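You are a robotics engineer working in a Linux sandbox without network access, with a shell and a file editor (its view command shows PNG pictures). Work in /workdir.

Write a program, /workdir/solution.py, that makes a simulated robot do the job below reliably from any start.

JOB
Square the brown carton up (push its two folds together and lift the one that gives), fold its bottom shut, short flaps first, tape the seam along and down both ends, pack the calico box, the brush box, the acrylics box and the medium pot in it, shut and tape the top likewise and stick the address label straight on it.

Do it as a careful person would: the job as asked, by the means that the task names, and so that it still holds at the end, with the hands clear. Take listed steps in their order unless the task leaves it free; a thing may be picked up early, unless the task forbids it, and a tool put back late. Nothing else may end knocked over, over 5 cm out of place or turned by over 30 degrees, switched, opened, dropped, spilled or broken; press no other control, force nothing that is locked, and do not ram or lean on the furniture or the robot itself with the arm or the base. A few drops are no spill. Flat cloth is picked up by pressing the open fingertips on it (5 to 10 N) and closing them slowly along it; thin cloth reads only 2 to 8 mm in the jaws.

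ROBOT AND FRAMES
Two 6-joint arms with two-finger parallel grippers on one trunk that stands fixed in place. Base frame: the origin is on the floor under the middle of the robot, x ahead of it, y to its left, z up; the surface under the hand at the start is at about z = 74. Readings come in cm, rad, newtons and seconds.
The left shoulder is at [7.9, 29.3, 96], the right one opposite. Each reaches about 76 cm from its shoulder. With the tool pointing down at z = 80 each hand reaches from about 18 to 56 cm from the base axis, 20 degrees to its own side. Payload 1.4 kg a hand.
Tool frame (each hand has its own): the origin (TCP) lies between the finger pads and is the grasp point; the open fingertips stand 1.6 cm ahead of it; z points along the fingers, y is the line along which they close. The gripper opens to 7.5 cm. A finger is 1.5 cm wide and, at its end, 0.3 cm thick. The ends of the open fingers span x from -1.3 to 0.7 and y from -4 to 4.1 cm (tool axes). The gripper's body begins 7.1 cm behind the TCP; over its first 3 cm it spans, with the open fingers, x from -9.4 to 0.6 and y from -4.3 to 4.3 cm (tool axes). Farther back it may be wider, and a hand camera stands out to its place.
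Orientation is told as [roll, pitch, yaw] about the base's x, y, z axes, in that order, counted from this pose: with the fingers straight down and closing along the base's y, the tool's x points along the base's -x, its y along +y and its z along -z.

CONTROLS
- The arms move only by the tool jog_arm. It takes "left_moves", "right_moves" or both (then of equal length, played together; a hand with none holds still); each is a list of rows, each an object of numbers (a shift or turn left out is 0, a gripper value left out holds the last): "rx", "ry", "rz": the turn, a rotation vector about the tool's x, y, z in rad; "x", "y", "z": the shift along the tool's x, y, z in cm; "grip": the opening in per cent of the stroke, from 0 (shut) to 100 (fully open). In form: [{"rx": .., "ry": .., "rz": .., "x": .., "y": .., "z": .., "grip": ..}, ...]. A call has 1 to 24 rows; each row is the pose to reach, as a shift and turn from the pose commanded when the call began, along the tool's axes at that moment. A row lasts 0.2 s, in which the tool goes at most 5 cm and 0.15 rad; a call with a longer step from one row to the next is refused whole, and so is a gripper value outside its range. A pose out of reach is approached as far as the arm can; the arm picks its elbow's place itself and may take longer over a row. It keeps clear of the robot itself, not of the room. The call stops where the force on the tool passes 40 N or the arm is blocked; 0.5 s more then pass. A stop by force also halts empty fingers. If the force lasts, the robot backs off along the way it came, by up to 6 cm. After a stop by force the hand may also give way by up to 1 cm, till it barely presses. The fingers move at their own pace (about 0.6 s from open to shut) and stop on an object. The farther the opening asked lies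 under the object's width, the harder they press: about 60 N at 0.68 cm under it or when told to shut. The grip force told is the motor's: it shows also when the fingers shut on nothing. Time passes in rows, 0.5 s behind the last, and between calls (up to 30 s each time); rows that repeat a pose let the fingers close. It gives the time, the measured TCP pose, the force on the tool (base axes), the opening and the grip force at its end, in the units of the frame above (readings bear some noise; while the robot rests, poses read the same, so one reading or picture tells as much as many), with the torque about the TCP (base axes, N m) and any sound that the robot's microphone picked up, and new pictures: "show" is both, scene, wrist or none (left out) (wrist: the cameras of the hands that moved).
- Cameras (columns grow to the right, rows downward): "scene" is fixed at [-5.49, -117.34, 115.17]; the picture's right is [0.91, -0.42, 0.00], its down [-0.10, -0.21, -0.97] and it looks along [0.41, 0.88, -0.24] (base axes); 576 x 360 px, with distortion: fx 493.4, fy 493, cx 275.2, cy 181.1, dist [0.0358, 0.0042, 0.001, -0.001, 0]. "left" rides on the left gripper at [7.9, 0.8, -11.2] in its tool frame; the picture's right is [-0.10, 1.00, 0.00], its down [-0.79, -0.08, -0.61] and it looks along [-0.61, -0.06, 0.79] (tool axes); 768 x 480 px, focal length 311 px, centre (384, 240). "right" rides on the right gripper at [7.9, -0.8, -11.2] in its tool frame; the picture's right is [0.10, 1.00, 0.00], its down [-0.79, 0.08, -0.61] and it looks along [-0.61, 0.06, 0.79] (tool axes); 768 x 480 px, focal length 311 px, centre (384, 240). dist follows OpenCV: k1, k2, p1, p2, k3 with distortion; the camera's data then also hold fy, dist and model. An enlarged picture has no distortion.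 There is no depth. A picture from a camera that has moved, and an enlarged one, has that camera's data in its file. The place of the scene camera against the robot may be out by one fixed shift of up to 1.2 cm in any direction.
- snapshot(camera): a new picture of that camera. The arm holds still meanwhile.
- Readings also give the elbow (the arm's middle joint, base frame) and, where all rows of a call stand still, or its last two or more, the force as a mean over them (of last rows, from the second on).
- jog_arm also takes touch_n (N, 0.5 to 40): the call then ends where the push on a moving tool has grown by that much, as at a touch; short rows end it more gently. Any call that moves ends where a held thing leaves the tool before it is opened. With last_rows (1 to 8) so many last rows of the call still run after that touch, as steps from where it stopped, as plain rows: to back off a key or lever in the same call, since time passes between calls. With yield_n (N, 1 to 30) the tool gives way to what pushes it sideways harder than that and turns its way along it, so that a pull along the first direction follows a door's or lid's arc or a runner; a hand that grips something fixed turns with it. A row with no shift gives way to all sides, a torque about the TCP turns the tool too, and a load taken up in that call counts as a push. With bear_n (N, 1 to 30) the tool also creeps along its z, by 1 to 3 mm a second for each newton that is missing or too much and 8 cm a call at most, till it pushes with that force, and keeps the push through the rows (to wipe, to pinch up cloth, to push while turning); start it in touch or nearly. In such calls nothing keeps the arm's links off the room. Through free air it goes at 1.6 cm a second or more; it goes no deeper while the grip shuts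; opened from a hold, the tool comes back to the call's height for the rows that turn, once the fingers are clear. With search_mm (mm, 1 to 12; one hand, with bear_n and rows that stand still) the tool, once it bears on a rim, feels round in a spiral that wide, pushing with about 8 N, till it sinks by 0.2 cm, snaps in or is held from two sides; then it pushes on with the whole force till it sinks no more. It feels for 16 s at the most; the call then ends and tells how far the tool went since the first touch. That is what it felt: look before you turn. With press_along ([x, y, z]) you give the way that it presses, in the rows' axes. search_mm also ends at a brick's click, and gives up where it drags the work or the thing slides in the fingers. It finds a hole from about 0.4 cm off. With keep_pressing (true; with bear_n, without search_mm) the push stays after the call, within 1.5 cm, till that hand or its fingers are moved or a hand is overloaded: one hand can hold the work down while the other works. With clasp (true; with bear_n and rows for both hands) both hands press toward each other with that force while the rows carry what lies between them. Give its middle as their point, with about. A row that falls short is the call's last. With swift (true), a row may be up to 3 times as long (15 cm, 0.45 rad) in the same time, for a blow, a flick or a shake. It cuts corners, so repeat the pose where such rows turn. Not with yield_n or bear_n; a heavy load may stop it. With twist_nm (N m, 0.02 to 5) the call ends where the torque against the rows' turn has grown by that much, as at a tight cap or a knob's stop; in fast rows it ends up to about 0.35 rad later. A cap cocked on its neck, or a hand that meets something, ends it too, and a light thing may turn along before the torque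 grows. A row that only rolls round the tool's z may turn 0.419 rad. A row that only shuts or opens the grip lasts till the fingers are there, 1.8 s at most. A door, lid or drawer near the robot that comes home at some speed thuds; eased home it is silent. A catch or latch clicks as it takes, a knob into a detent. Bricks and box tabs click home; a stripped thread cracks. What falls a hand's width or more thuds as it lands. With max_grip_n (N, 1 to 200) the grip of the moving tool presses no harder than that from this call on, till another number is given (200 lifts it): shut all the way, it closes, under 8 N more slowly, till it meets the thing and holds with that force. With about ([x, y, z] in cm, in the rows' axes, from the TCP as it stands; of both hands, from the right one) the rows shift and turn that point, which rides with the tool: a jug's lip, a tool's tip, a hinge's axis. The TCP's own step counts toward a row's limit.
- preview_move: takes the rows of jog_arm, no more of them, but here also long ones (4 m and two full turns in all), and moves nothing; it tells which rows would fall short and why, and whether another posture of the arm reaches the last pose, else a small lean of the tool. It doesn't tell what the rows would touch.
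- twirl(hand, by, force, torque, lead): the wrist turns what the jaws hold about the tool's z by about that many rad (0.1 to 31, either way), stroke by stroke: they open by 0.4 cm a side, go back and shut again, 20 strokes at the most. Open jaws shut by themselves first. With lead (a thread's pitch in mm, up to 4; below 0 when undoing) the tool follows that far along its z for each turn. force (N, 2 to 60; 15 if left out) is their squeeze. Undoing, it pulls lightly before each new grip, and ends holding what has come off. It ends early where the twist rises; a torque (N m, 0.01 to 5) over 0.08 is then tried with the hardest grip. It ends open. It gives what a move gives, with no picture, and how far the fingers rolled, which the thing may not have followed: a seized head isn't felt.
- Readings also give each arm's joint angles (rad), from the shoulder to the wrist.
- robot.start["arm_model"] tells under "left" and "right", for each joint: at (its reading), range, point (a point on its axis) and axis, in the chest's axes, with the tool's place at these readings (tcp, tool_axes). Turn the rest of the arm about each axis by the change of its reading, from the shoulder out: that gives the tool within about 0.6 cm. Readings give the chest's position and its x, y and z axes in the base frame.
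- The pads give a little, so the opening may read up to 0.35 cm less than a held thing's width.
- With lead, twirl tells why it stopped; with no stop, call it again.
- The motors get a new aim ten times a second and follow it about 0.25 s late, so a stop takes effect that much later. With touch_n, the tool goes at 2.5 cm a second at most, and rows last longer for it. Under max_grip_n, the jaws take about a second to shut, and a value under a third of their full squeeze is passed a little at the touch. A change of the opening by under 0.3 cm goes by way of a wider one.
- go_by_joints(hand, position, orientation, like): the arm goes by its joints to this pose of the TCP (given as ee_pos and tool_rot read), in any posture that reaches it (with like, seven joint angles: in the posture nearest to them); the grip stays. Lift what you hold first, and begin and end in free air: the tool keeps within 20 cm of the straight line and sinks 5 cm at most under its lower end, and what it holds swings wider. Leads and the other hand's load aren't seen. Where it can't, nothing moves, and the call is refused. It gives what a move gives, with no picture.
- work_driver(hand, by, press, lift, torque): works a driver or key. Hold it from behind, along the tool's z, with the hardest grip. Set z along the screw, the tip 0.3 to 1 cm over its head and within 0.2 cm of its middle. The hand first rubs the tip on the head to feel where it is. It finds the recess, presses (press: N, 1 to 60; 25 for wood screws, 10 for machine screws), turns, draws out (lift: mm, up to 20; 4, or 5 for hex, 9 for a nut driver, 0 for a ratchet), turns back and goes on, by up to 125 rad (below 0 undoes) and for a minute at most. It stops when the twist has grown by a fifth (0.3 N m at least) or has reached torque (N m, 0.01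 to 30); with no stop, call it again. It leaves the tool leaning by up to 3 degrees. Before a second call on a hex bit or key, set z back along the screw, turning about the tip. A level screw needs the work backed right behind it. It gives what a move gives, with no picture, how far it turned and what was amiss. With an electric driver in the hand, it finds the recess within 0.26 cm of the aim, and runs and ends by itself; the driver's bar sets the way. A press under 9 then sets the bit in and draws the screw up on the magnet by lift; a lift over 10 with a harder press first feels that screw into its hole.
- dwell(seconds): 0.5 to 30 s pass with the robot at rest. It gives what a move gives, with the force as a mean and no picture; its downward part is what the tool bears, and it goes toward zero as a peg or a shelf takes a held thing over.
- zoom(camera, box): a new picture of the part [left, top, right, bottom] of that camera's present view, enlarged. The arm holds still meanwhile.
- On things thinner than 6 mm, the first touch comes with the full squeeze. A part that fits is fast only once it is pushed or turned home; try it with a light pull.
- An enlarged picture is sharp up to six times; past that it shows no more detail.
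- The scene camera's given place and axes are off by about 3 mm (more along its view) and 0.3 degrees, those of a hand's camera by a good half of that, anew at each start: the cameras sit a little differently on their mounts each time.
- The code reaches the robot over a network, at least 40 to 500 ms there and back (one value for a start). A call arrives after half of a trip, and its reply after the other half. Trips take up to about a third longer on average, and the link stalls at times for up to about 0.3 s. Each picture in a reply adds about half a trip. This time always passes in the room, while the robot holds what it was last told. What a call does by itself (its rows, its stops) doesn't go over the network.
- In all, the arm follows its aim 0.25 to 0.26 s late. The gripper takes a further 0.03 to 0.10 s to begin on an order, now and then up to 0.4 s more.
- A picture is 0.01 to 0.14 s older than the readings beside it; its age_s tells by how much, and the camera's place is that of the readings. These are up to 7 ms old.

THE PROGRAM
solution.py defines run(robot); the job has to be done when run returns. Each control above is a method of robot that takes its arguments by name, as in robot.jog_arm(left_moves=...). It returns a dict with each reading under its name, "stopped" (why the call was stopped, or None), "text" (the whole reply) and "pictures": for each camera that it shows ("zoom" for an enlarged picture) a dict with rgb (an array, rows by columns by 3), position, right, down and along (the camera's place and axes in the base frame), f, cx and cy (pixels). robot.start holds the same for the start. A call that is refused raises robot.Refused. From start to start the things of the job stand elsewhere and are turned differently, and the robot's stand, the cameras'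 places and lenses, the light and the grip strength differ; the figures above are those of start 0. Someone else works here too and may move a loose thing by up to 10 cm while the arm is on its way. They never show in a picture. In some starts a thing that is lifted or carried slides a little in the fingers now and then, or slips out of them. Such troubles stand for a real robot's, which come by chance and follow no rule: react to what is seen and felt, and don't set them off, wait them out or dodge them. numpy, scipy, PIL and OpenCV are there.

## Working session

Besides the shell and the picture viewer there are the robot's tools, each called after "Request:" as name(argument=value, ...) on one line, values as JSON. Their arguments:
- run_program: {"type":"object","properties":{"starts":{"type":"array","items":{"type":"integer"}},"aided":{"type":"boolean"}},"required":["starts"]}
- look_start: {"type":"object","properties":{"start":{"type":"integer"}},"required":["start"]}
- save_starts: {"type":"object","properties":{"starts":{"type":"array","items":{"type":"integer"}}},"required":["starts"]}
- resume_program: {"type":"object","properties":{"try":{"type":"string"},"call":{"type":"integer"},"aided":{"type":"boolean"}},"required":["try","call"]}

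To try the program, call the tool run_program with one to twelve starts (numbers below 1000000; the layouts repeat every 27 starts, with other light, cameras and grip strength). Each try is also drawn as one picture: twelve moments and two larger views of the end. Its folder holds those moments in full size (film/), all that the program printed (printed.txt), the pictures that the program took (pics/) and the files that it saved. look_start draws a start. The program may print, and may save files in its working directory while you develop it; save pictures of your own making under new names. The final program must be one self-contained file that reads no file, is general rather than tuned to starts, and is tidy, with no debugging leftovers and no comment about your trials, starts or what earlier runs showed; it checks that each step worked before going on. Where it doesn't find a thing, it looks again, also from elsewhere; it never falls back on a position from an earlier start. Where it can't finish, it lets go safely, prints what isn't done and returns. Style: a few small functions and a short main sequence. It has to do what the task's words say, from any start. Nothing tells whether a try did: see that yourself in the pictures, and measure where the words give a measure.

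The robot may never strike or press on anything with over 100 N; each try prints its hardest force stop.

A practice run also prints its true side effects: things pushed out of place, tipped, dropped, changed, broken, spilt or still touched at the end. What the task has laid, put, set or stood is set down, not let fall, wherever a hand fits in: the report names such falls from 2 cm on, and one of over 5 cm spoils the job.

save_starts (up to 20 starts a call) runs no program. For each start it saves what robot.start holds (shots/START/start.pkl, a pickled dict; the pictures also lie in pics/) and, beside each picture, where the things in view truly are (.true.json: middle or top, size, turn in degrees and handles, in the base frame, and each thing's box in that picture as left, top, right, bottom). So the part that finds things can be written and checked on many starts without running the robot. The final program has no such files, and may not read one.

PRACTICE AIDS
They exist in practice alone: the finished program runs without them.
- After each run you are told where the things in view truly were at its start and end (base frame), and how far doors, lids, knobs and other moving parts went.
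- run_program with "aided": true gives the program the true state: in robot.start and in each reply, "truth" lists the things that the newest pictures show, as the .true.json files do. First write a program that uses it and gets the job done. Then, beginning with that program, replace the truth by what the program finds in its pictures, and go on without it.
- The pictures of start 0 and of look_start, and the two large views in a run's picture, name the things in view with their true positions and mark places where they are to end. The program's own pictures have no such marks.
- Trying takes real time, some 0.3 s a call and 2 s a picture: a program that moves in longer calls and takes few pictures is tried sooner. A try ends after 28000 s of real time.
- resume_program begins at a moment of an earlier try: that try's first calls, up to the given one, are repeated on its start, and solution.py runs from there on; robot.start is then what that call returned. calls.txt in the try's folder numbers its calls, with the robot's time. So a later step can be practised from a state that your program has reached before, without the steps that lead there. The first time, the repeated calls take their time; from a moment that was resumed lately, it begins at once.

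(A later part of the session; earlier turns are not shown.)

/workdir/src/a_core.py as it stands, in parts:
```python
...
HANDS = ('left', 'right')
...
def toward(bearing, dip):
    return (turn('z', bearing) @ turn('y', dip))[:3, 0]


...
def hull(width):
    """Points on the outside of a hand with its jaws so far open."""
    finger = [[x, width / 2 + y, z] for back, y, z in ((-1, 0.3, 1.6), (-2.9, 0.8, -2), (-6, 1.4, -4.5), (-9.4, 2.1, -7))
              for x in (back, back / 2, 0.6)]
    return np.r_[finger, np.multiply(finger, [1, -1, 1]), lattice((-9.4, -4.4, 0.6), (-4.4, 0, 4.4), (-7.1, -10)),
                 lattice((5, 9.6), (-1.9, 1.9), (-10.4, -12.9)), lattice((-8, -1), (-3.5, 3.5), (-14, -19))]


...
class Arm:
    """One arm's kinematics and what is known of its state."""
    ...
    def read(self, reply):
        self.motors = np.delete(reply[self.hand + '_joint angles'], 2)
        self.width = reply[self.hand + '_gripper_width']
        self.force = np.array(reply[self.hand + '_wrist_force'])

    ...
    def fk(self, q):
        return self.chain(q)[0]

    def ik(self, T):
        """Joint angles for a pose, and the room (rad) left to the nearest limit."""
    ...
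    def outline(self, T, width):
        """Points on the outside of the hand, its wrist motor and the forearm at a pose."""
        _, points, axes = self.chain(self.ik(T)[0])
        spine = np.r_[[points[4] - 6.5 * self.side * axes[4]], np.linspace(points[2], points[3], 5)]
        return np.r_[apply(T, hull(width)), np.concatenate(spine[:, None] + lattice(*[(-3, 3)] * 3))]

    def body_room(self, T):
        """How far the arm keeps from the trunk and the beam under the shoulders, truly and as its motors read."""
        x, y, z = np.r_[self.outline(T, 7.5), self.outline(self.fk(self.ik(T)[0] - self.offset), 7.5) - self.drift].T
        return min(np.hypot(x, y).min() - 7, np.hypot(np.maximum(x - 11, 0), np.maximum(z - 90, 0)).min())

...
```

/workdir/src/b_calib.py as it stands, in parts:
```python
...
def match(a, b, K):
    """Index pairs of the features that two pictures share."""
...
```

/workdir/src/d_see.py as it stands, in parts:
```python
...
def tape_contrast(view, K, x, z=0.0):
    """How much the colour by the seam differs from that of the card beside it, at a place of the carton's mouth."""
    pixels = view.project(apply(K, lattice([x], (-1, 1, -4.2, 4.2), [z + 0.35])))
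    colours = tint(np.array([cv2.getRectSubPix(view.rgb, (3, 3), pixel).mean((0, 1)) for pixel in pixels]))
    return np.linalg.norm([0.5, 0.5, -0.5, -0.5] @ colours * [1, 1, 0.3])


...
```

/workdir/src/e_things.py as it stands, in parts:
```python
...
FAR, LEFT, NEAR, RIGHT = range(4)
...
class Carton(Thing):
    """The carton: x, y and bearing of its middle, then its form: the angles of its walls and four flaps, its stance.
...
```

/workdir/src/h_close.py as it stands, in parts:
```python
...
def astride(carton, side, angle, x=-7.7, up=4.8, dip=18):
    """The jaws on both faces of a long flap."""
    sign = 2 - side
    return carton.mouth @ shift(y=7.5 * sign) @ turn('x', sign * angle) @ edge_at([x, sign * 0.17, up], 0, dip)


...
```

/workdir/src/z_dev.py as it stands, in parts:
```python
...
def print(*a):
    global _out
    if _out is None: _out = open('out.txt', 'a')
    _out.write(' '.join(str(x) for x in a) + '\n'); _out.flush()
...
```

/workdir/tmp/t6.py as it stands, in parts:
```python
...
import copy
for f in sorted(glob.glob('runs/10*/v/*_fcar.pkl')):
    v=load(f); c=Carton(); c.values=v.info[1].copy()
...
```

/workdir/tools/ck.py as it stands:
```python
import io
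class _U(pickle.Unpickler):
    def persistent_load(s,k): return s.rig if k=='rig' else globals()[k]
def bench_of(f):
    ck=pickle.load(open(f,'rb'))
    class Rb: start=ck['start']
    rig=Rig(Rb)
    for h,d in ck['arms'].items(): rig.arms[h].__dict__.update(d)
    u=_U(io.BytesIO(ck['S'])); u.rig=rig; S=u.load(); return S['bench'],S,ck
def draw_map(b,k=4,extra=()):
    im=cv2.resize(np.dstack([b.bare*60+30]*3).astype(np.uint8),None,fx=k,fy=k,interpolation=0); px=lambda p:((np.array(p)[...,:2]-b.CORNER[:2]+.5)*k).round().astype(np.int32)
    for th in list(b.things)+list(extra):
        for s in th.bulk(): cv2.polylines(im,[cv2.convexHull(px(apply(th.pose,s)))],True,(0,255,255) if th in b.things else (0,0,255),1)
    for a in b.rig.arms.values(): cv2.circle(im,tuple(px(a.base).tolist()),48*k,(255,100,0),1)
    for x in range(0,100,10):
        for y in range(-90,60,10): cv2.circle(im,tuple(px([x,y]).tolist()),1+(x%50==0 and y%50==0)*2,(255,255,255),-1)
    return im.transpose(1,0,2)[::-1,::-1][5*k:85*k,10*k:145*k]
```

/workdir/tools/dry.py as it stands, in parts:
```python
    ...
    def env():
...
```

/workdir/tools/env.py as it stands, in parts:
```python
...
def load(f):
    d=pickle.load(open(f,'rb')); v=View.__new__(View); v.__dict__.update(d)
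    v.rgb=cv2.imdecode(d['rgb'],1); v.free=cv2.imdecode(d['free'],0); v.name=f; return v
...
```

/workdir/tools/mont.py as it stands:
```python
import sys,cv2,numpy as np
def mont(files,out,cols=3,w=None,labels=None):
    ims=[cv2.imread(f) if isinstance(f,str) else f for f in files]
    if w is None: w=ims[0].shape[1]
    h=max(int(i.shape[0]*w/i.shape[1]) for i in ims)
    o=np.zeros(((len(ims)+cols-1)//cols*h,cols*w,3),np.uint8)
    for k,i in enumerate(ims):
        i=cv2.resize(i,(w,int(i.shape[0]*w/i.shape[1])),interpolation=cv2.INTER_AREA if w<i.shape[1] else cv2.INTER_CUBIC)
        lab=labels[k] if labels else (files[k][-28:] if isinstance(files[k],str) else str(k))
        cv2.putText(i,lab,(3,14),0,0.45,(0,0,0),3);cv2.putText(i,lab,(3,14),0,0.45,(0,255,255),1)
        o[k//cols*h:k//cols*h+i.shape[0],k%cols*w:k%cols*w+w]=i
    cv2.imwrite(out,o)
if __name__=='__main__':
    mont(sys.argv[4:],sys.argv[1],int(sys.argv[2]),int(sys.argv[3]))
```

View /workdir/tmp/a.png

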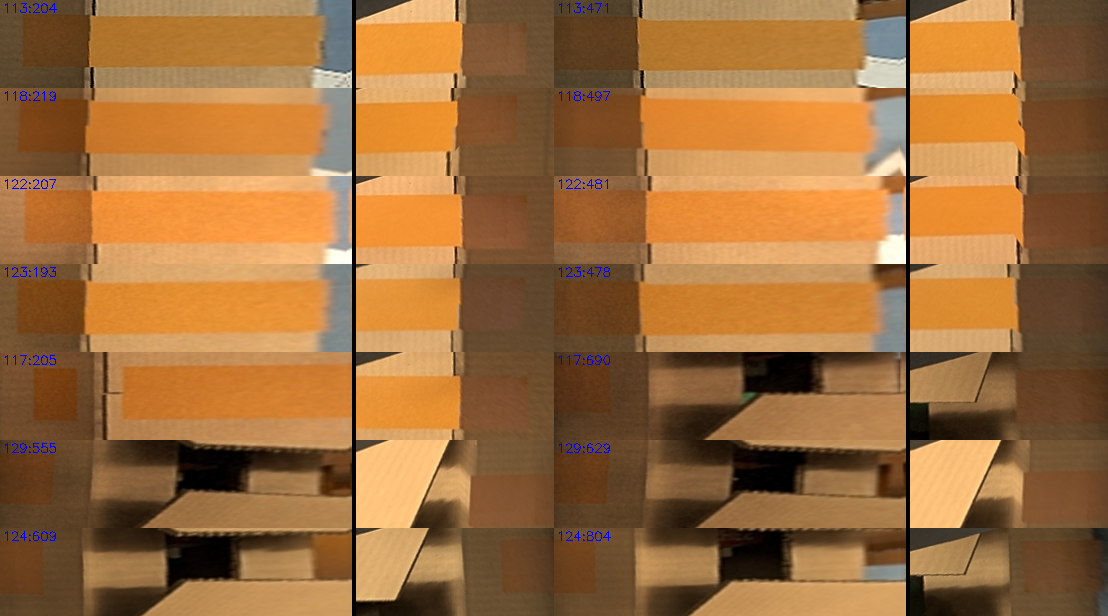

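```bash
cd /workdir && cat > lg <<'E'
#!/bin/bash
# ./lg run_start from to [width]
cd /workdir; python3 - "$@" <<'P'
import sys,re
d,a,b=sys.argv[1].replace(':','_start'),int(sys.argv[2]),int(sys.argv[3]); w=int(sys.argv[4]) if len(sys.argv)>4 else 135; n=0; h=''
for l in open(f'runs/{d}/out.txt'):
    m=re.search(r'\[(\d+)\]',l); n=int(m[1]) if m else n
    if not a<=n<=b: continue
    m=re.match(r'\s+\[\d+\] !! heard: ([a-z, ]*)$',l)
    if m: h+=f' <{m[1]}>'; continue
    print(l.rstrip()[:w]+h); h=''
P
E
chmod +x lg; ./lg 114:117 626 680; echo; ./lg 114:129 498 540
```

```text
[629] find carton  s0.92 47.0,-15.6,-35.4,89.5 93,92,93,65 err -.2,-.2,-.4,-.5 ? F 90 90 90 51
   tip 1.2,-2.5,.1
== checkpoint fold3 at call 629, 1511 s, real 1441
[631] find tape g  s0.87 56.6,-49.0,44.4
[633] find tape g  s0.85 56.6,-48.6,44.1
[640] find tape g  s0.77 56.7,-48.5,45.4  err -.4,-.1,2.4
[644] 14.5,-5.0,8.0 r d-.8,-.8,-1.4 F0,-0,2 | C.1,.3 y0
[645] 12.6,-5.0,5.0 r d.8,-.6,-.8 F-1,0,0 | C.1,.3 y0
[646] 12.7,-5.0,5.0,-5.0,0.0 r d.6,-.4,-.7 F-5,-0,1 | C.1,.3 y0 <rip>
[647] 12.7,-4.6,5.0,-5.0,0.0 r d.6,-.4,-.8 F-5,-0,1 | C.1,.3 y0
[648] 13.3,-0.8,5.0,-5.0,0.0 r d0,-.8,-1.1 F-5,0,1 | C.1,.3 y0 <snap, rip, rip>
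[649] 13.3,-0.1,5.0,-5.0,0.0 r d0,-.9,-.9 F-5,0,2 | C.1,.3 y0
[650] 13.3,2.4,2.0 r d.1,-.4,-.1 F-0,0,0 | C.1,.3 y0
[651] 9.6,2.3,.0,.0,.0 r d-.2,-.3,-.7 F0,0,0 | C.1,.3 y0
[652] 9.7,2.7,.0,.0,.0 r d-.7,-.3,-.8 F0,-0,0 | C.1,.3 y0 W? F 90 90 90 48
[653] 10.0,3.0,0.0,0.0,0.0 r d-.2,-.3,-.2 F-0,0,-0 | C.1,.3 y0 W? F 90 90 90 45
[654] 9.9,2.7,.0,.0,.0 r d0,-.6,-.3 F0,1,0 | C.1,.3 y0
[655] 9.7,1.0,.0 r d.2,-.3,-.1 F0,1,-0 | C.1,.3 y0
[656] 9.9,.9,.0,-.3,-7.0 r d-.1,-.2,.2 F-0,1,-8 | C.1,.3 y0
[657] 5.7,1.1,10.0,-0.5,-7.0 r d1.8,.1,0 F-1,-1,-5 | C.1,.3 y0 W? F 90 90 90 41
[658] 4.6,1.1,10.0,-0.5,-7.0 r d1.0,.1,.0 F-1,-0,-6 | C.1,.3 y0 W? F 90 90 90 40
[660] -2.0,1.2,25.0,-0.8,-7.5 r d-.1,.1,.1 F-1,-1,-6 | C.1,.3 y1 W90 F 90 90 90 41 <snap>
[661] -7.5,1.3,38.0,-0.8,-7.5 r d-.3,.2,.1 F-1,-1,-6 | C.1,.3 y1 W90 F 90 90 90 40
[662] -9.6,1.4,42.0,-0.8,-7.5 r d-.1,.1,.0 F-1,-0,-7 | C.1,.3 y1
[663] -13.5,1.4,47.0 r d.5,-.9,-1.0 F-4,-3,4 | C.1,.3 y1 W90 F 87 51 87 43
[665] brace l d-.8,-.9,-.2 F-3,1,-11 | C.1,.3 y1 W90 F 90 90 90 43
[666] -13.8,-2.0,47.0,0.0,0.0 r d.0,-.4,-.6 F-1,-1,0 | C.1,.3 y1
[667] -13.8,-1.6,47.0,0.0,0.0 r d.0,-.6,-.1 F1,1,-1 | C.1,.3 y1
[668] -12.5,-2.2,47.0 r d-1.3,.5,-.3 F2,2,-1 | C.1,.3 y0
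[669] -13.8,-1.7,47.0,6.0,0.0 r d.4,-.8,-.2 F5,-1,1 | C.1,.3 y0
[670] -13.4,-5.6,47.0,6.0,0.0 r d.1,-.5,-.5 F7,2,-1 | C.2,.3 y0 <rip>
[672] -15.8,-5.0,28.0 r d-.7,-.5,-.6 F-1,-2,3 | C.2,.3 y0 W90 F 90 90 90 55
[675] 24.0,4.0,10.0 r d.4,-1.4,-.4 F-0,1,-0 | C.6,.1 y1 W90 F 87 52 ? 52 <snap>

[499] find carton  s0.82 46.9,-16.4,-45.0,91.2 96,98,97,69 err -.3,-.2,-1.0,1.2 88 F 90 90 90 52
   tip 1.1,-.3,.1
[501] find tape g  s0.85 57.8,-49.5,43.9
[503] find tape g  s0.83 58.1,-49.7,44.4
[509] find tape g  s0.51 58.4,-48.9,52.0  err -.1,.9,7.0
[513] 14.5,-5.0,8.0 r d-1.3,-.3,-1.1 F0,-1,3 | C.0,.4 y1
[514] 12.6,-5.0,5.0 r d.3,-.2,-.6 F-1,-1,2 | C.0,.4 y1
[515] 12.7,-5.0,5.0,-5.0,0.0 r d.4,0,-.4 F-5,-1,2 | C.0,.4 y1 <rip>
[516] 13.1,-0.8,5.0,-5.0,0.0 r d.0,-.4,-.7 F-5,-1,1 | C.0,.4 y1 <snap, rip, rip>
[517] 13.1,-0.4,5.0,-5.0,0.0 r d0,-.4,-.9 F-5,-1,1 | C.0,.4 y1
[518] 13.1,2.4,2.0 r d-1.0,0,-.2 F0,-0,-0 | C.0,.4 y1
[519] 9.6,2.3,.0,.0,.0 r d-.7,.2,-.3 F0,-1,1 | C.0,.4 y1 W88 F 90 90 90 47
[520] 10.0,2.5,0.0,0.0,0.0 r d-.8,-.2,-.4 F0,-0,-0 | C.0,.4 y1 W88 F 90 90 90 44
[521] 9.7,1.0,.0 r d-.5,.1,.1 F0,0,-1 | C.0,.4 y1
[522] 9.2,1.1,.0,-.3,-7.0 r d-.4,.2,.1 F-0,-0,-7 | C.0,.4 y1
[523] 5.7,1.2,10.0,-0.5,-7.0 r d.2,.4,.0 F-1,-1,-5 | C.0,.4 y1 W88 F 90 90 90 37
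[525] -2.0,1.2,25.0,-0.8,-7.5 r d-.6,.2,.2 F-0,-0,-6 | C.2,.4 y1 <snap>
[526] -7.5,1.3,38.0,-0.8,-7.5 r d-.5,.1,-.1 F-0,0,-7 | C.2,.4 y1
[527] -9.6,1.2,42.0,-0.8,-7.5 r d-.2,-.1,-.1 F-1,-0,-6 | C.2,.4 y1
[528] -13.5,1.2,47.0 r d-.2,-.4,-.1 F-0,1,2 | C.2,.4 y1 W88 F 88 53 88 42
[530] brace l d-1.2,.1,-.3 F0,-1,-14 | C0,.2 y-0 W88 F 90 90 90 42
[531] -13.8,-2.0,47.0,0.0,0.0 r d0,-.5,-.1 F0,1,1 | C0,.2 y-0
[532] -12.5,-2.2,47.0 r d-1.1,.5,.1 F0,0,1 | C0,.2 y-0
[533] -13.6,-1.7,47.0,6.0,0.0 r d.3,-.8,.0 F5,0,2 | C0,.2 y-0
[534] -13.3,-5.6,47.0,6.0,0.0 r d.2,-.8,.1 F6,2,0 | C.4,.2 y1 <rip>
[536] -15.7,-5.0,28.0 r d-.6,-.9,-1.0 F-0,0,1 | C.4,.2 y1 W88 F 90 90 90 53
[540] 24.0,4.0,10.0 r d-.4,-.8,-.5 F-0,1,-1 | C.4,.0 y-0 W88 F 88 53 ? 53 <snap>
```

```bash
cd /workdir && ./lg 114:117 611 629; echo; ./lg 114:129 455 499; echo; ./lg 114:129 556 573;  echo; ./lg 114:117 691 710
```

```text
   at [611] close_carton>fold_long_flaps>crease_long_flap>move
[620] find carton  s0.86 47.1,-15.9,-35.3,91.1 95,89,90,81 err -.1,-.5,-.3,1.1 90 F 87 36 87 51
[622] find tape g  s0.86 56.7,-48.9,44.4  err -.4,-.4,.4
[624] 90 l d.2,-.2,.1 F-1,1,-7 r d-.1,-.3,.0 F0,0,-1 | C-.2,.5 y0 W? F 90 90 90 51
[629] find carton  s0.92 47.0,-15.6,-35.4,89.5 93,92,93,65 err -.2,-.2,-.4,-.5 ? F 90 90 90 51
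   tip 1.2,-2.5,.1
== checkpoint fold3 at call 629, 1511 s, real 1441

[459] find carton  s0.82 48.2,-15.8,-41.2,91.2 102,93,99,93 err -.2,-.2,-1.2,1.2 88 F 90 89 90 90
   tip 1.1,-1.4,.1
== checkpoint fold3 at call 459, 1154 s, real 1043
[461] find tape g  s0.83 57.6,-48.4,43.2
[463] find tape g  s0.85 58.2,-48.6,43.6
[470] find tape g  s0.74 58.2,-48.4,43.2  err -.1,.1,.2
Mishap: the tape gun is not in the fingers.
   at [471] close_carton>run_tape>move>send>_check>check_load
[480] find carton  s0.90 49.5,-13.6,-36.3,90.6 103,80,103,68 err -.1,-.1,.3,2.1 88 F 88 52 88 53
[484] clasp l d.3,.5,.5 F5,-0,4 r d.1,-1.0,-.2 F-7,1,0 | C0,.2 y-2 W88 F 88 52 88 53
[485] down l d.2,.5,.6 F8,-0,1 r d-.2,-.5,-.8 F-6,-1,-0 | C-.2,.2 y-2
[489] find carton  s0.87 47.1,-16.0,-44.4,91.5 103,80,104,63 err -.2,.2,-.7,3.0 88 F 88 52 88 52
[491] find tape g  s0.81 57.9,-49.3,44.8  err -.5,.5,.8
[494] 90 l d.4,1.4,.1 F-2,-2,-12 r d-.3,-.2,0 F1,1,-1 | C.1,-.1 y0 W88 F 90 90 90 52
[499] find carton  s0.82 46.9,-16.4,-45.0,91.2 96,98,97,69 err -.3,-.2,-1.0,1.2 88 F 90 90 90 52
   tip 1.1,-.3,.1

[563] find carton  s0.90 47.1,-17.0,-44.9,91.3 92,109,101,56 err -.2,-.2,-.1,2.8 88 F 88 53 88 53
[565] find tape g  s0.85 57.6,-48.6,45.6  err -.7,.2,-.4
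[568] 90 l d.3,1.4,0 F-2,-2,-12 r d-.3,.1,.1 F1,0,-0 | C-.3,.3 y-0 W88 F 90 90 90 53
[573] find carton  s0.83 46.9,-16.8,-45.2,91.3 99,101,99,69 err -.3,-.3,-.2,1.3 88 F 90 90 90 53
   tip 1.4,-.7,0

[698] find carton  s0.68 48.1,-16.9,-35.7,85.7 83,90,99,51 err .6,-1.0,-1.7,-4.3 90 F 87 52 87 52
[700] find tape g  s0.87 56.3,-48.7,45.8  err -.2,-.4,.8
[703] 90 l d.3,1.2,.2 F1,-3,-8 r d-.1,-.4,0 F0,1,-1 | C-1.5,.7 y2 W90 F 90 90 90 52
[708] find carton  s0.92 46.8,-15.8,-34.9,89.8 95,95,99,66 err -.5,-.3,-.9,-.2 90 F 90 90 90 52
   tip 2.8,-1.2,.3
[710] find tape g  s0.87 56.0,-48.7,45.7
```

```bash
cd /workdir && ./lg 114:128 184 232 110; echo; ./lg 114:124 436 505 120; python3 - <<'E'
import pickle
for d,a,b in (('114_start128',186,232),('114_start124',440,459),('114_start124',575,590),('114_start124',850,874),('114_start129',466,472),('114_start121',556,579)):
    print(d,' '.join(f"{n}:{r['right_gripper_width']:.2f}" for n,k,r in pickle.load(open(f'runs/{d}/log.pkl','rb')) if a<=n<=b and 'right_gripper_width' in r))
E
```

```text
[184] find tape g  s0.87 56.2,-50.0,41.9  err -.1,-.4,-1.1
[191] find tape g  s0.75 56.5,-50.0,42.4  err .2,-.5,-.6
[195] 14.5,-5.0,8.0 r d-.4,-.4,-.7 F0,-0,1 | C-.2,.2 y0
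[196] 12.6,-5.0,5.0 r d.3,-.3,-.6 F-0,-0,2 | C-.2,.2 y0
[197] 12.7,-5.0,5.0,-5.0,0.0 r d.1,-.2,-.5 F-5,-1,2 | C-.2,.2 y0 W90 F 90 89 90 90
[198] 12.8,-0.8,5.0,-5.0,0.0 r d-.1,-.2,-.6 F-5,-1,2 | C-.2,.2 y0 <rip, rip>
[199] 12.8,-0.4,5.0,-5.0,0.0 r d-.1,-.2,-.6 F-5,-1,2 | C-.2,.2 y0
[200] 12.8,2.4,2.0 r d.0,-.1,-.4 F-0,-1,1 | C-.2,.2 y0 W90 F 90 88 90 90
[201] 9.6,2.3,.0,.0,.0 r d-.3,-.3,-.8 F0,-0,1 | C-.2,.2 y0
[202] 9.8,2.8,.0,.0,.0 r d-.6,-.2,-.5 F0,-1,1 | C-.2,.2 y0
[203] 9.7,1.0,.0 r d-.6,.0,.2 F0,-0,0 | C-.2,.2 y0 W90 F 90 89 90 90
[204] 9.1,1.2,.0,-.3,-7.0 r d-.4,-.1,0 F-0,0,-7 | C-.2,.2 y0 W90 F 90 90 90 90 <rip>
[205] 5.7,1.2,10.0,-0.5,-7.0 r d.6,-.1,-.1 F-1,-0,-6 | C-.2,.2 y0 <rip, rip>
[206] 5.3,1.2,10.0,-0.5,-7.0 r d1.4,-.2,-.1 F-1,-1,-5 | C-.2,.2 y0
[207] 4.7,1.2,10.0,-0.5,-7.0 r d1.0,.0,-.1 F-1,-1,-5 | C-.2,.2 y0
[209] -2.0,1.1,25.0,-0.8,-7.5 r d.5,-.2,.1 F-1,-1,-6 | C-.3,.3 y1 <rip, rip>
[210] -7.5,1.2,38.0,-0.8,-7.5 r d.7,-.3,.0 F-2,-1,-5 | C-.3,.4 y1 <rip, rip>
[211] -7.9,1.2,38.0,-0.8,-7.5 r d1.0,-.2,.0 F-3,-2,-5 | C-.3,.4 y1
[212] -8.3,1.2,38.0,-0.8,-7.5 r d1.2,-.3,.0 F-2,-1,-7 | C-.3,.4 y1
[213] -9.6,1.2,42.0,-0.8,-7.5 r d.7,-.2,0 F-0,1,-8 | C-.3,.4 y1 <rip>
[214] -10.0,1.2,42.0,-0.8,-7.5 r d1.0,-.3,0 F-2,-0,-7 | C-.3,.4 y1
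[215] -10.4,1.2,42.0,-0.8,-7.5 r d1.1,-.3,.0 F-3,-2,-6 | C-.3,.4 y1
[216] -13.5,1.2,47.0 r d-.1,-.3,-.8 F-1,-1,2 | C-.3,.4 y1
[218] brace l d-.7,-.9,.0 F-2,1,-12 | C-.3,.4 y1
[219] -13.8,-2.0,47.0,0.0,0.0 r d.1,-.3,-.7 F-1,-0,1 | C-.3,.4 y1
[220] -13.9,-1.6,47.0,0.0,0.0 r d.3,-.5,-1.0 F-1,-1,1 | C-.3,.4 y1
[221] -14.0,-1.2,47.0,0.0,0.0 r d.3,-.2,-.3 F-2,-2,1 | C-.3,.4 y1
[222] -14.1,-1.5,47.0,0.0,0.0 r d.2,-.2,-.2 F-1,-1,1 | C-.3,.4 y1
[223] -12.5,-2.2,47.0 r d-.9,.4,-.3 F1,1,-0 | C-.3,.4 y1
[224] -13.4,-1.7,47.0,6.0,0.0 r d.3,-.2,-.3 F3,-2,2 | C-.3,.4 y1 <rip>
[225] -13.1,-5.6,47.0,6.0,0.0 r d.2,-.3,-.2 F6,1,-0 | C-.1,.4 y1 <rip>
[227] -15.5,-5.0,28.0 r d-.3,-.7,-1.5 F-1,-3,3 | C-.1,.4 y1 <snap>
[230] 24.0,4.0,10.0 r d.3,-.5,.5 F-0,1,-1 | C0,.4 y1 W90 F 90 90 ? 90
Mishap: the tape gun is not in the fingers. <thud>
   at [231] close_carton>run_tape>swing>send>_check>check_load

[436] find carton  s0.95 47.9,-15.9,-40.6,88.1 96,97,98,92 err .0,.1,.4,-1.9 91 F 90 89 90 90
   tip 1.3,-1.9,.3
== checkpoint fold3 at call 436, 1047 s, real 965
[438] find tape g  s0.89 58.1,-50.5,37.8
[440] find tape g  s0.87 58.1,-50.1,37.4
[447] find tape g  s0.52 58.3,-50.5,39.9  err 0,-.3,2.9
[455] 24.0,4.0,10.0 r d.0,.5,-5.0 F-2,-5,7 | C0,-.2 y-0 W91 F 88 52 ? 53
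Mishap: the tape gun slipped out of the fingers.
   at [458] close_carton>run_tape
[466] find carton  s0.72 46.9,-10.4,-12.6,89.1 88,39,89,53 err -.2,-.5,-.6,-.9 91 F 88 41 88 52
[469] pinch 0.3 l d.0,.6,-.1 F-0,-0,-1 | C.1,.5 y1 W91 F 88 42 88 52
[473] dragged l d-.1,-.2,-.1 F1,-2,-0 | C-.1,-.3 y0 W91 F 88 40 88 52
[477] find carton  s0.86 46.7,-16.9,-38.7,87.4 87,42,94,53 err .1,-.1,.6,-4.0 91 F 88 40 88 51
[479] find tape g  s0.86 64.9,-25.1,75.0  err 0,0,1.0
[483] find tape g  s0.88 63.0,-25.6,31.9  err .3,.0,-.1
[486] find tape g  s0.94 62.8,-25.2,32.2  err .1,.4,.2
[499] find tape g  s0.87 58.6,-49.8,39.0  err .0,-.2,1.0
[503] pinch 0.0 l d0,.5,-.3 F-2,-1,1 | C2.7,.4 y-12 W91 F 88 52 88 52
Mishap: the long flap is not between the fingers.
   at [503] close_carton>fold_long_flaps>pinch_flap
114_start128 186:5.79 187:5.79 188:5.79 189:5.79 190:2.19 192:2.19 193:2.19 194:2.19 195:2.19 196:2.19 197:2.19 198:2.19 199:2.19 200:2.19 201:2.19 202:2.19 203:2.19 204:2.19 205:2.19 206:2.19 207:2.19 208:2.19 209:2.19 210:2.19 211:2.19 212:2.19 213:2.19 214:2.19 215:2.19 216:2.19 217:2.19 218:2.19 219:2.19 220:2.19 221:2.19 222:2.19 223:2.19 224:2.19 225:2.19 227:2.19 228:2.19 229:2.19 230:2.19 231:0.00
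114_start124 441:5.78 442:5.78 443:5.78 444:5.78 445:5.78 446:2.17 448:2.17 449:2.17 450:2.17 451:2.70 452:2.10 453:2.10 454:2.10 455:2.10 456:2.10 457:2.10 458:2.10
114_start124 575:7.50 577:5.80 578:5.80 579:5.80 580:5.80 581:5.80 582:2.17 584:2.17 585:2.17 586:2.17 587:2.17 588:2.17 589:2.17 590:2.17
114_start124 851:0.00 853:0.00 854:0.00 855:0.00 856:7.50 858:7.50 860:7.50 862:7.50 864:5.80 865:5.80 866:5.80 867:5.80 868:5.80 869:2.17 871:2.17 872:2.17 873:0.00
114_start129 466:5.80 467:5.80 468:5.80 469:2.18 471:0.00
114_start121 556:5.78 557:2.19 559:2.18 560:2.18 561:2.18 562:2.18 563:2.18 564:2.18 565:2.18 566:2.18 567:2.18 568:2.18 569:2.18 570:2.18 571:2.18 572:2.18 573:2.18 574:2.18 575:2.18 576:2.18 577:2.18 578:0.00
```

```bash
cd /workdir && ./lg 114:119 134 150 125; echo; grep -h "\] free " runs/114_start*/out.txt | sed -E 's/.* F //' | tr '\n' ';'; echo; echo RIGHT est after bar:; grep -h -B2 "checkpoint fold" runs/11[14]_start*/out.txt | grep "find carton" | sed -E 's/.* ([0-9]+),([0-9]+),([0-9]+),([0-9]+) .*/\2,\4/' | tr '\n' ' '; echo; grep -h -A1 "Mishap: the tape gun \(is not in\|slipped\)" runs/10[5-9]_start*/out.txt runs/11[01]_start*/out.txt | grep " at " | cut -c1-90; ./lg 114:117 478 494 120
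```

```text
[134] both l d.2,.6,.1 F1,-1,-4 r d-.3,-.5,-1.4 F0,0,-1 | C.2,0 y-1 W88 F 106 0 91 0
[135] fork l d-.3,1.2,-1.2 F3,-2,-5 | C.2,0 y-1 W88 F 106 0 103 -1
[136] roll 0.33 l d.0,.0,0 F-3,1,-1 r d.1,.2,-1.3 F-0,-1,-1 | C.6,1.4 y-5 W92 F 111 0 98 57
[137] tip l d.0,.1,.1 F3,-0,0 | C.6,1.5 y-8 W92 F 104 0 76 22
[138] off l d.4,.3,.7 F-1,-0,-1 | C.6,1.5 y-8
[139] free | C.8,1.6 y-8 W92 F 88 0 76 21
[141] find carton  s0.94 47.0,-13.8,-53.2,92.3 87,2,73,22 err -.1,.1,.1,-.1 92 F 88 0 76 21
[144] pinch 0.3 l d.4,.0,.1 F-4,0,1 | C.1,.1 y0 W92 F 88 0 76 22
[145] 77 l d.3,.0,3.8 F-0,0,-7 r d-.1,-.4,0 F-0,0,1 | C.7,.6 y-16 t92  W93 F 88 -1 79 28
[147] open l d.3,0,.9 F-0,0,-0 | C.5,-1.9 y-12 W92 F 88 -1 78 24
[148] off l d.1,-.6,.8 F-3,2,0 | C.0,-1.8 y-13
[150] find carton  s0.85 44.8,-16.4,-55.0,92.3 90,1,77,24 err .3,0,.2,-.1 92 F 88 -1 78 24
Mishap: the right flap springs open again.
   at [150] close_carton>fold_long_flaps

88 -0 78 24;82 1 85 26;86 -0 80 23;82 -1 86 26;86 0 80 24;83 -0 84 26;87 0 78 23;80 1 87 25;88 0 76 21;81 -1 86 26;86 -0 80 24;86 0 81 25;84 -0 83 24;86 0 80 23;82 -1 85 26;88 -0 77 22;81 -1 87 27;85 0 82 24;82 0 84 23;86 -0 81 25;85 0 82 24;84 -1 83 25;
RIGHT est after bar:
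92,91 96,94 93,93 95,90 90,91 97,92 91,91 90,91 98,92 96,92 93,93 93,94 101,92 93,93 91,92 98,91 92,93 95,90 86,94 89,88 101,94 94,94 93,94 99,91 91,91 92,65 92,93 93,92 92,93 92,94 92,93 92,92 95,93 90,90 97,92 92,93 97,92 94,93 97,93 93,93 92,93 96,91 
   at [254] close_carton>run_tape>move>send>_check>check_load
   at [71] close_carton>ready_gun>carry>put_down>swing>send>_check>check_load
   at [514] close_carton>run_tape>swing>send>_check>check_load
   at [719] put_gun_back>carry>take>_check>check_load
[478] find carton  s0.93 45.9,-17.1,-43.2,89.7 1,1,2,-0 err -.4,-.2,.7,-.6 90 F -1 -0 1 -1
== checkpoint pack at call 478, 1180 s, real 1093
[480] find tape g  s0.86 56.9,-48.6,43.7  err -.2,-.1,-.3
== checkpoint stand3 at call 480, 1184 s, real 1097
[484] far l d.3,.2,.1 F-1,0,1 r d-.7,-.2,-.2 F1,-0,-3 | C.1,.6 y-0 W90 F 112 -0 1 ?
[487] back l d0,-.3,.1 F2,-0,-2 r d.2,-.4,-.5 F-0,0,1 | C0,.6 y-0 W90 F 60 ? 1 -1
[488] near l d.0,.1,.1 F2,-0,-6 r d.2,-.4,-.7 F-0,-0,1 | C0,.6 y-0 W90 F 60 ? 97 -1
[490] both l d.0,0,.1 F2,-0,-6 r d-.2,-.3,-.8 F-0,-1,-1 | C0,.6 y-1 W90 F 102 -0 98 -1
[491] fork l d-.3,1.2,-1.0 F3,-2,-5 | C0,.6 y-1 W90 F 102 -0 111 -0
[492] roll 0.36 l d-.6,-1.2,.3 F-2,2,-2 r d-.1,0,-1.0 F-0,-1,-0 | C-.1,1.1 y-4 W90 F 106 -0 93 58
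   [493] !! stopped in row 7 (left hand): blocked
[493] tip l d-.3,-.1,-.3 F5,-2,-1 | C.0,1.3 y-4 W90 F 104 -0 84 27
   [494] !! left hand out of reach: row 9 (row 9: meet the robot's body; short by 0.6 cm and 0.0 rad)
```

```bash
cd /workdir && ls runs/114_start128/v | awk -F_ '$1>230 && $1<256' | grep jpg | tr '\n' ' '; python3 - <<'E'
import sys; sys.path.insert(0,'tools')
import cv2,glob,numpy as np
fs=[glob.glob(f'runs/114_start128/v/{p}.jpg')[0] for p in ('232_mis*','241_ftap','247_ftap','252_mis*')]
ims=[cv2.resize(cv2.imread(f),(560,350)) for f in fs]
cv2.imwrite('tmp/a.png',np.vstack([np.hstack(ims[:2]),np.hstack(ims[2:])]))
E
```

```text
232_mishap_s.jpg 239_fcar.jpg 241_ftap.jpg 244_ftap.jpg 247_ftap.jpg 249_ftap.jpg 252_mishap_s.jpg 
```

View /workdir/tmp/a.png

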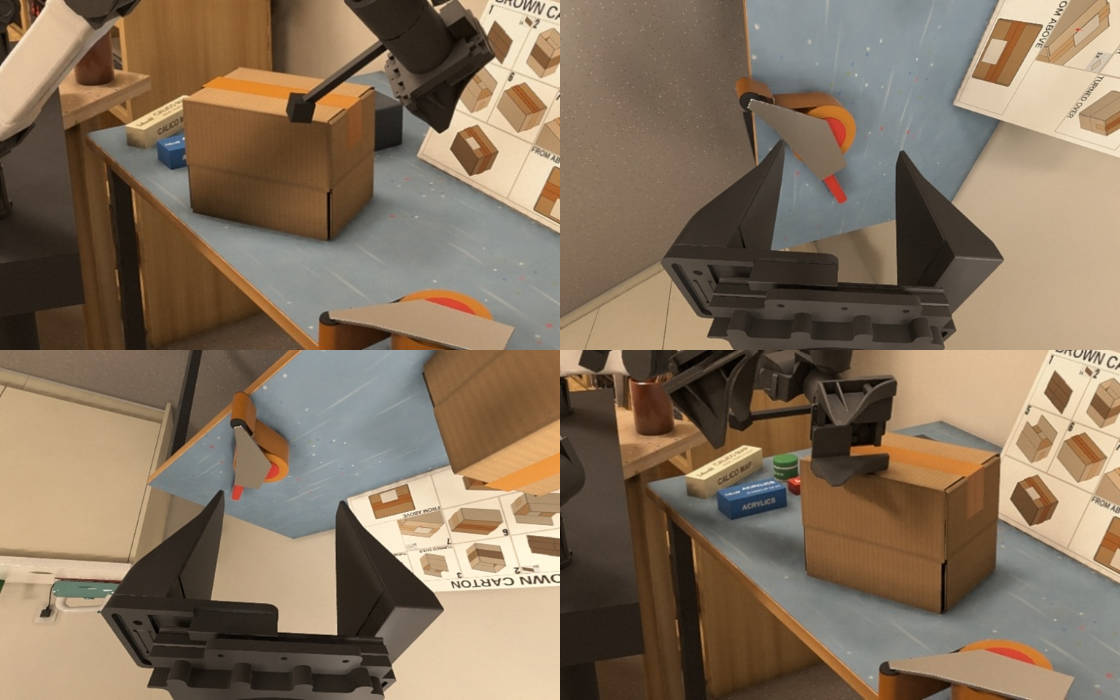

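```bash
cd /workdir && cat tools/benches.py | head -20; cat > tmp/t.py <<'E'
exec(open('tools/env.py').read())
for d in sorted(glob.glob('runs/11[134]_start*')):
    txt=open(d+'/out.txt').read(); f=glob.glob(d+'/ck_*.pkl')[0]; ck=pickle.load(open(f,'rb')); A={}
    for h in HANDS: A[h]=Arm(h,ck['start']); A[h].__dict__.update(ck['arms'][h])
    L={n:r for n,k,r in pickle.load(open(d+'/log.pkl','rb'))}; last=-99
    for m in re.finditer(r'\[(\d+)\] !! (\w+) hand out of reach: row (\d+).*?body; short by ([\d.]+)',txt):
        n=int(m[1]); 
        if n-last<5: last=n; continue
        last=n; a=A[m[2]]; q=np.delete(L[n][m[2]+'_joint angles'],2); P=a.outline(a.fk(q),L[n][m[2]+'_gripper_width'])-a.drift; x,y,z=P.T
        tr=np.hypot(x,y)-7; be=np.hypot(np.maximum(x-11,0),np.maximum(z-90,0))
        print(d[5:],n,m[2][0],'off',np.degrees(a.offset).round(0),f'trunk {tr.min():.1f}@{tr.argmin()} beam {be.min():.1f}@{be.argmin()}',P[be.argmin()].round(0),'elbow',np.round(L[n][m[2]+'_elbow']))
print(len(hull(1)))
for d,n in (('114_start121',579),('114_start124',874)):
    for m,k,r in pickle.load(open(f'runs/{d}/log.pkl','rb')):
        g=[t for t in r.get('truth',[]) if t['name']=='red tape gun']
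        if m>=n and g: print(d,m,g[0]['centre'],g[0]['yaw'],g[0]['tilt']); break
E
python3 tmp/t.py; grep -l "at \[514\] close_carton>run_tape>swing" runs/1[01]*/out.txt; grep -n "trunk\|beam" tools/dry.py | head
```

```text
# benches for all surveyed layouts (cached values)
exec(open('/workdir/tools/env.py').read()); exec(open('/workdir/tools/ck.py').read())
def bench_for(s):
    global survey
    d=sorted(glob.glob(f'/workdir/runs/*_start{s}/v/*_sv15.pkl'))[-1].split('/v/')[0]; ck=pickle.load(open(d+'/ck_cal.pkl','rb'))
    class Rb: start=ck['start']
    rig=Rig(Rb)
    for h,e in ck['arms'].items(): rig.arms[h].__dict__.update(e)
    c=f'/workdir/tmp/bench{s}.pkl'
    if not os.path.exists(c):
        survey=lambda rig:survey_views(d)[0]; b=Bench(rig); pickle.dump(([t.values for t in b.things],b.bare),open(c,'wb'))
    V,bare=pickle.load(open(c,'rb')); b=Bench.__new__(Bench); b.rig,b.carton,b.gun,b.label,b.goods=rig,Carton(),Gun(),Label(),goods(); b.things=[b.carton,b.gun,b.label]+b.goods; b.bare=bare
    for t,v in zip(b.things,V): t.values=v
    b.truth=ck['truth']; return b
ALL=sorted({int(f.split('_start')[1].split('/')[0]) for f in glob.glob('/workdir/runs/*/v/*_sv15.pkl')})
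111_start93 374 l off [ 1.  0.  0.  3.  1. -1.] trunk 7.9@66 beam 6.0@90 [17.  0. 92.] elbow [ 16.  10. 112.]
113_start88 449 l off [ 0.  0. -0.  3.  1. -3.] trunk 7.9@66 beam 5.9@90 [17.  0. 92.] elbow [ 16.  10. 112.]
114_start117 494 l off [-0. -1.  1.  8. -1.  1.] trunk 8.3@55 beam 4.3@47 [15. -5. 86.] elbow [ 11.  20. 121.]
114_start117 517 l off [-0. -1.  1.  8. -1.  1.] trunk 6.7@74 beam 4.9@98 [16. -2. 88.] elbow [ 15.  10. 114.]
114_start117 555 l off [-0. -1.  1.  8. -1.  1.] trunk 6.8@74 beam 5.1@98 [16. -3. 88.] elbow [ 15.  10. 114.]
114_start117 592 l off [-0. -1.  1.  8. -1.  1.] trunk 6.4@66 beam 5.3@90 [15. -2. 93.] elbow [ 15.   9. 113.]
114_start122 254 r off [-1.  0. -1.  1. -1.  0.] trunk 5.4@68 beam 5.7@9 [17. 18. 90.] elbow [ 14.  -9. 113.]
114_start124 555 l off [-0.  0. -0. -1. -1. -0.] trunk 7.3@66 beam 6.0@90 [17. -2. 92.] elbow [ 16.   9. 111.]
114_start124 647 l off [-0.  0. -0. -1. -1. -0.] trunk 7.1@66 beam 5.8@90 [17. -2. 92.] elbow [ 16.   9. 111.]
58
114_start121 579 [46.6, -66.9, 76.9] 110.0 179
runs/111_start84/out.txt
```

```bash
cd /workdir && cat > tmp/t.py <<'E'
exec(open('tools/env.py').read())
for d in ('114_start117','114_start124'):
    ck=pickle.load(open(f'runs/{d}/ck_cal.pkl','rb')); a=Arm('left',ck['start']); a.__dict__.update(ck['arms']['left']); print(d)
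    for off,yaw in ((2,-42),(2,-36),(3.5,-42),(2,-46)):
        c=Carton(); c.values=np.r_[np.array([45.7,-15])+off*toward(-42,0)[:2],yaw,90,0,0,0,0,3]; o=f' off {off} yaw {yaw}:'
        for dip in (18,12,6):
            o+=f' | dip {dip}'
            for side in (LEFT,RIGHT):
                W=[astride(c,side,an,x,4.8,dip) for an,x in ((0 if side==1 else 24,-14.7),(0 if side==1 else 24,-7.7),(78,-7.7),(40,-14))]
                o+=' '+'LR'[side//2]+' '+','.join(f'{a.body_room(T):.1f}' for T in W)+f' ({min(a.ik(T)[1] for T in W):.2f})'
        print(o)
E
python3 tmp/t.py
```

```text
114_start117
 off 2 yaw -42: | dip 18 L 11.7,14.3,3.6,6.1 (0.03) R 4.3,9.4,9.9,5.1 (-0.11) | dip 12 L 9.2,13.2,3.8,4.2 (-0.07) R 4.1,8.3,9.2,4.7 (-0.18) | dip 6 L 7.0,11.5,4.2,2.8 (-0.17) R 3.1,6.1,8.1,2.7 (-0.24)
 off 2 yaw -36: | dip 18 L 10.6,13.1,3.0,5.1 (0.11) R 2.8,8.1,8.9,3.6 (-0.13) | dip 12 L 8.0,11.7,2.9,3.7 (-0.01) R 2.6,7.4,7.9,3.3 (-0.18) | dip 6 L 5.4,9.8,3.1,1.7 (-0.11) R 2.7,5.2,6.6,1.6 (-0.23)
 off 3.5 yaw -42: | dip 18 L 12.4,14.3,4.4,6.6 (0.07) R 5.4,9.7,11.0,6.3 (-0.06) | dip 12 L 10.0,14.2,4.6,4.9 (-0.03) R 5.2,9.1,10.3,5.6 (-0.13) | dip 6 L 7.9,12.5,5.0,3.8 (-0.12) R 3.5,7.0,9.0,3.6 (-0.19)
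 off 2 yaw -46: | dip 18 L 12.7,15.0,4.2,6.5 (-0.01) R 5.5,10.3,10.8,6.3 (-0.09) | dip 12 L 10.3,14.4,4.5,4.9 (-0.11) R 5.3,8.9,9.9,5.7 (-0.17) | dip 6 L 8.3,12.8,5.0,3.9 (-0.19) R 3.4,6.8,9.2,3.7 (-0.24)
114_start124
 off 2 yaw -42: | dip 18 L 13.3,15.4,6.3,7.4 (0.23) R 6.8,11.1,13.3,7.7 (0.13) | dip 12 L 11.1,15.4,6.5,6.1 (0.13) R 6.5,10.5,12.2,7.0 (0.06) | dip 6 L 9.3,14.3,7.0,5.5 (0.05) R 4.3,8.7,10.9,5.4 (-0.00)
 off 2 yaw -36: | dip 18 L 11.7,14.3,5.6,6.6 (0.30) R 5.5,9.9,11.9,6.4 (0.10) | dip 12 L 9.4,14.0,5.7,5.0 (0.19) R 5.5,9.3,10.6,5.6 (0.05) | dip 6 L 7.3,12.5,6.0,4.1 (0.09) R 3.3,7.7,9.4,3.9 (-0.00)
 off 3.5 yaw -42: | dip 18 L 14.2,15.3,7.1,8.2 (0.27) R 7.9,11.2,14.3,8.8 (0.18) | dip 12 L 12.1,15.3,7.4,7.1 (0.18) R 7.3,10.8,13.1,8.0 (0.11) | dip 6 L 10.4,15.2,7.8,6.6 (0.10) R 5.1,9.7,11.7,6.4 (0.05)
 off 2 yaw -46: | dip 18 L 14.5,16.0,6.8,8.1 (0.19) R 7.9,11.9,14.1,8.7 (0.15) | dip 12 L 12.5,16.0,7.2,7.1 (0.10) R 7.2,11.2,13.2,8.1 (0.07) | dip 6 L 10.8,15.4,7.7,6.6 (0.02) R 5.1,9.5,11.9,6.5 (0.00)
```

```bash
cd /workdir && cat > tmp/t.py <<'E'
exec(open('tools/env.py').read())
G=[];B=[]
for f in sorted(glob.glob('runs/11[014]_start*/v/*_end.pkl')):
    far=load(f); near=load(f.replace('_end.','_endl.')); c=Carton(); c.values=far.info[1]; n=int(f.split('/')[-1][:3])
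    above=load([g for g in sorted(glob.glob(f.rsplit('/',1)[0]+'/*_fcar.pkl')) if int(g.split('/')[-1][:3])<n][-1]); K=c.mouth
    s=np.array([[tape_contrast(v,K,x) for v in (above,near,far)] for x in np.linspace(-9.8,9.4,12)])
    sh=min(tape_contrast(far,K,11.35,z) for z in (-1.7,-3.2)); lit=min(tape_contrast(near,K,-11.35,z) for z in (-1.7,-3.2,-4.7))
    ok=s[:,:2].max(1).min()>.15 and lit>.15 and sh>.05
    (G if ok else B).append(f"{100*s.max(1).min():.0f}" if ok else f"{f.split('start')[1].split('/')[0]}:{n} {100*s.max(1).min():.0f}/{100*sh:.0f}/{100*lit:.0f}")
print(sorted(G)); print(B)
E
python3 tmp/t.py; grep -n "vantage" src/*.py | grep -v "def vantage"
```

```text
['46', '46', '47', '47', '47', '48', '48', '49', '50', '50', '50', '50', '50', '50', '50', '50', '50', '51', '51', '52', '52', '52', '52', '53', '53', '53', '53', '53', '54', '54', '54', '55', '55', '55', '55', '56', '56', '56', '57', '57', '57', '57', '57', '57', '57', '58', '58', '58', '58', '59', '59', '60', '61', '61', '62']
['10:518 2/14/2', '82:465 22/8/1', '82:566 14/14/1', '84:483 2/15/1', '84:600 2/13/1', '85:507 45/13/1', '117:205 1/11/25', '117:690 12/14/2', '117:769 21/13/35', '117:847 6/19/33', '121:192 1/13/2', '121:256 1/15/2', '121:339 2/14/2', '121:419 1/14/2', '121:501 1/13/1', '124:609 22/1/1', '124:704 24/7/0', '124:804 24/12/1', '129:555 14/7/2', '129:629 8/12/2']
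src/c_survey.py:15:    postures = [SURVEY[hand] + [rig.arms[hand].vantage(point, 42) for point in OVERVIEW[hand]] for hand in HANDS]
src/f_bench.py:39:    def look_at(self, arm, *vantage):
src/f_bench.py:40:        self.visit(arm, arm.vantage(*vantage))
```

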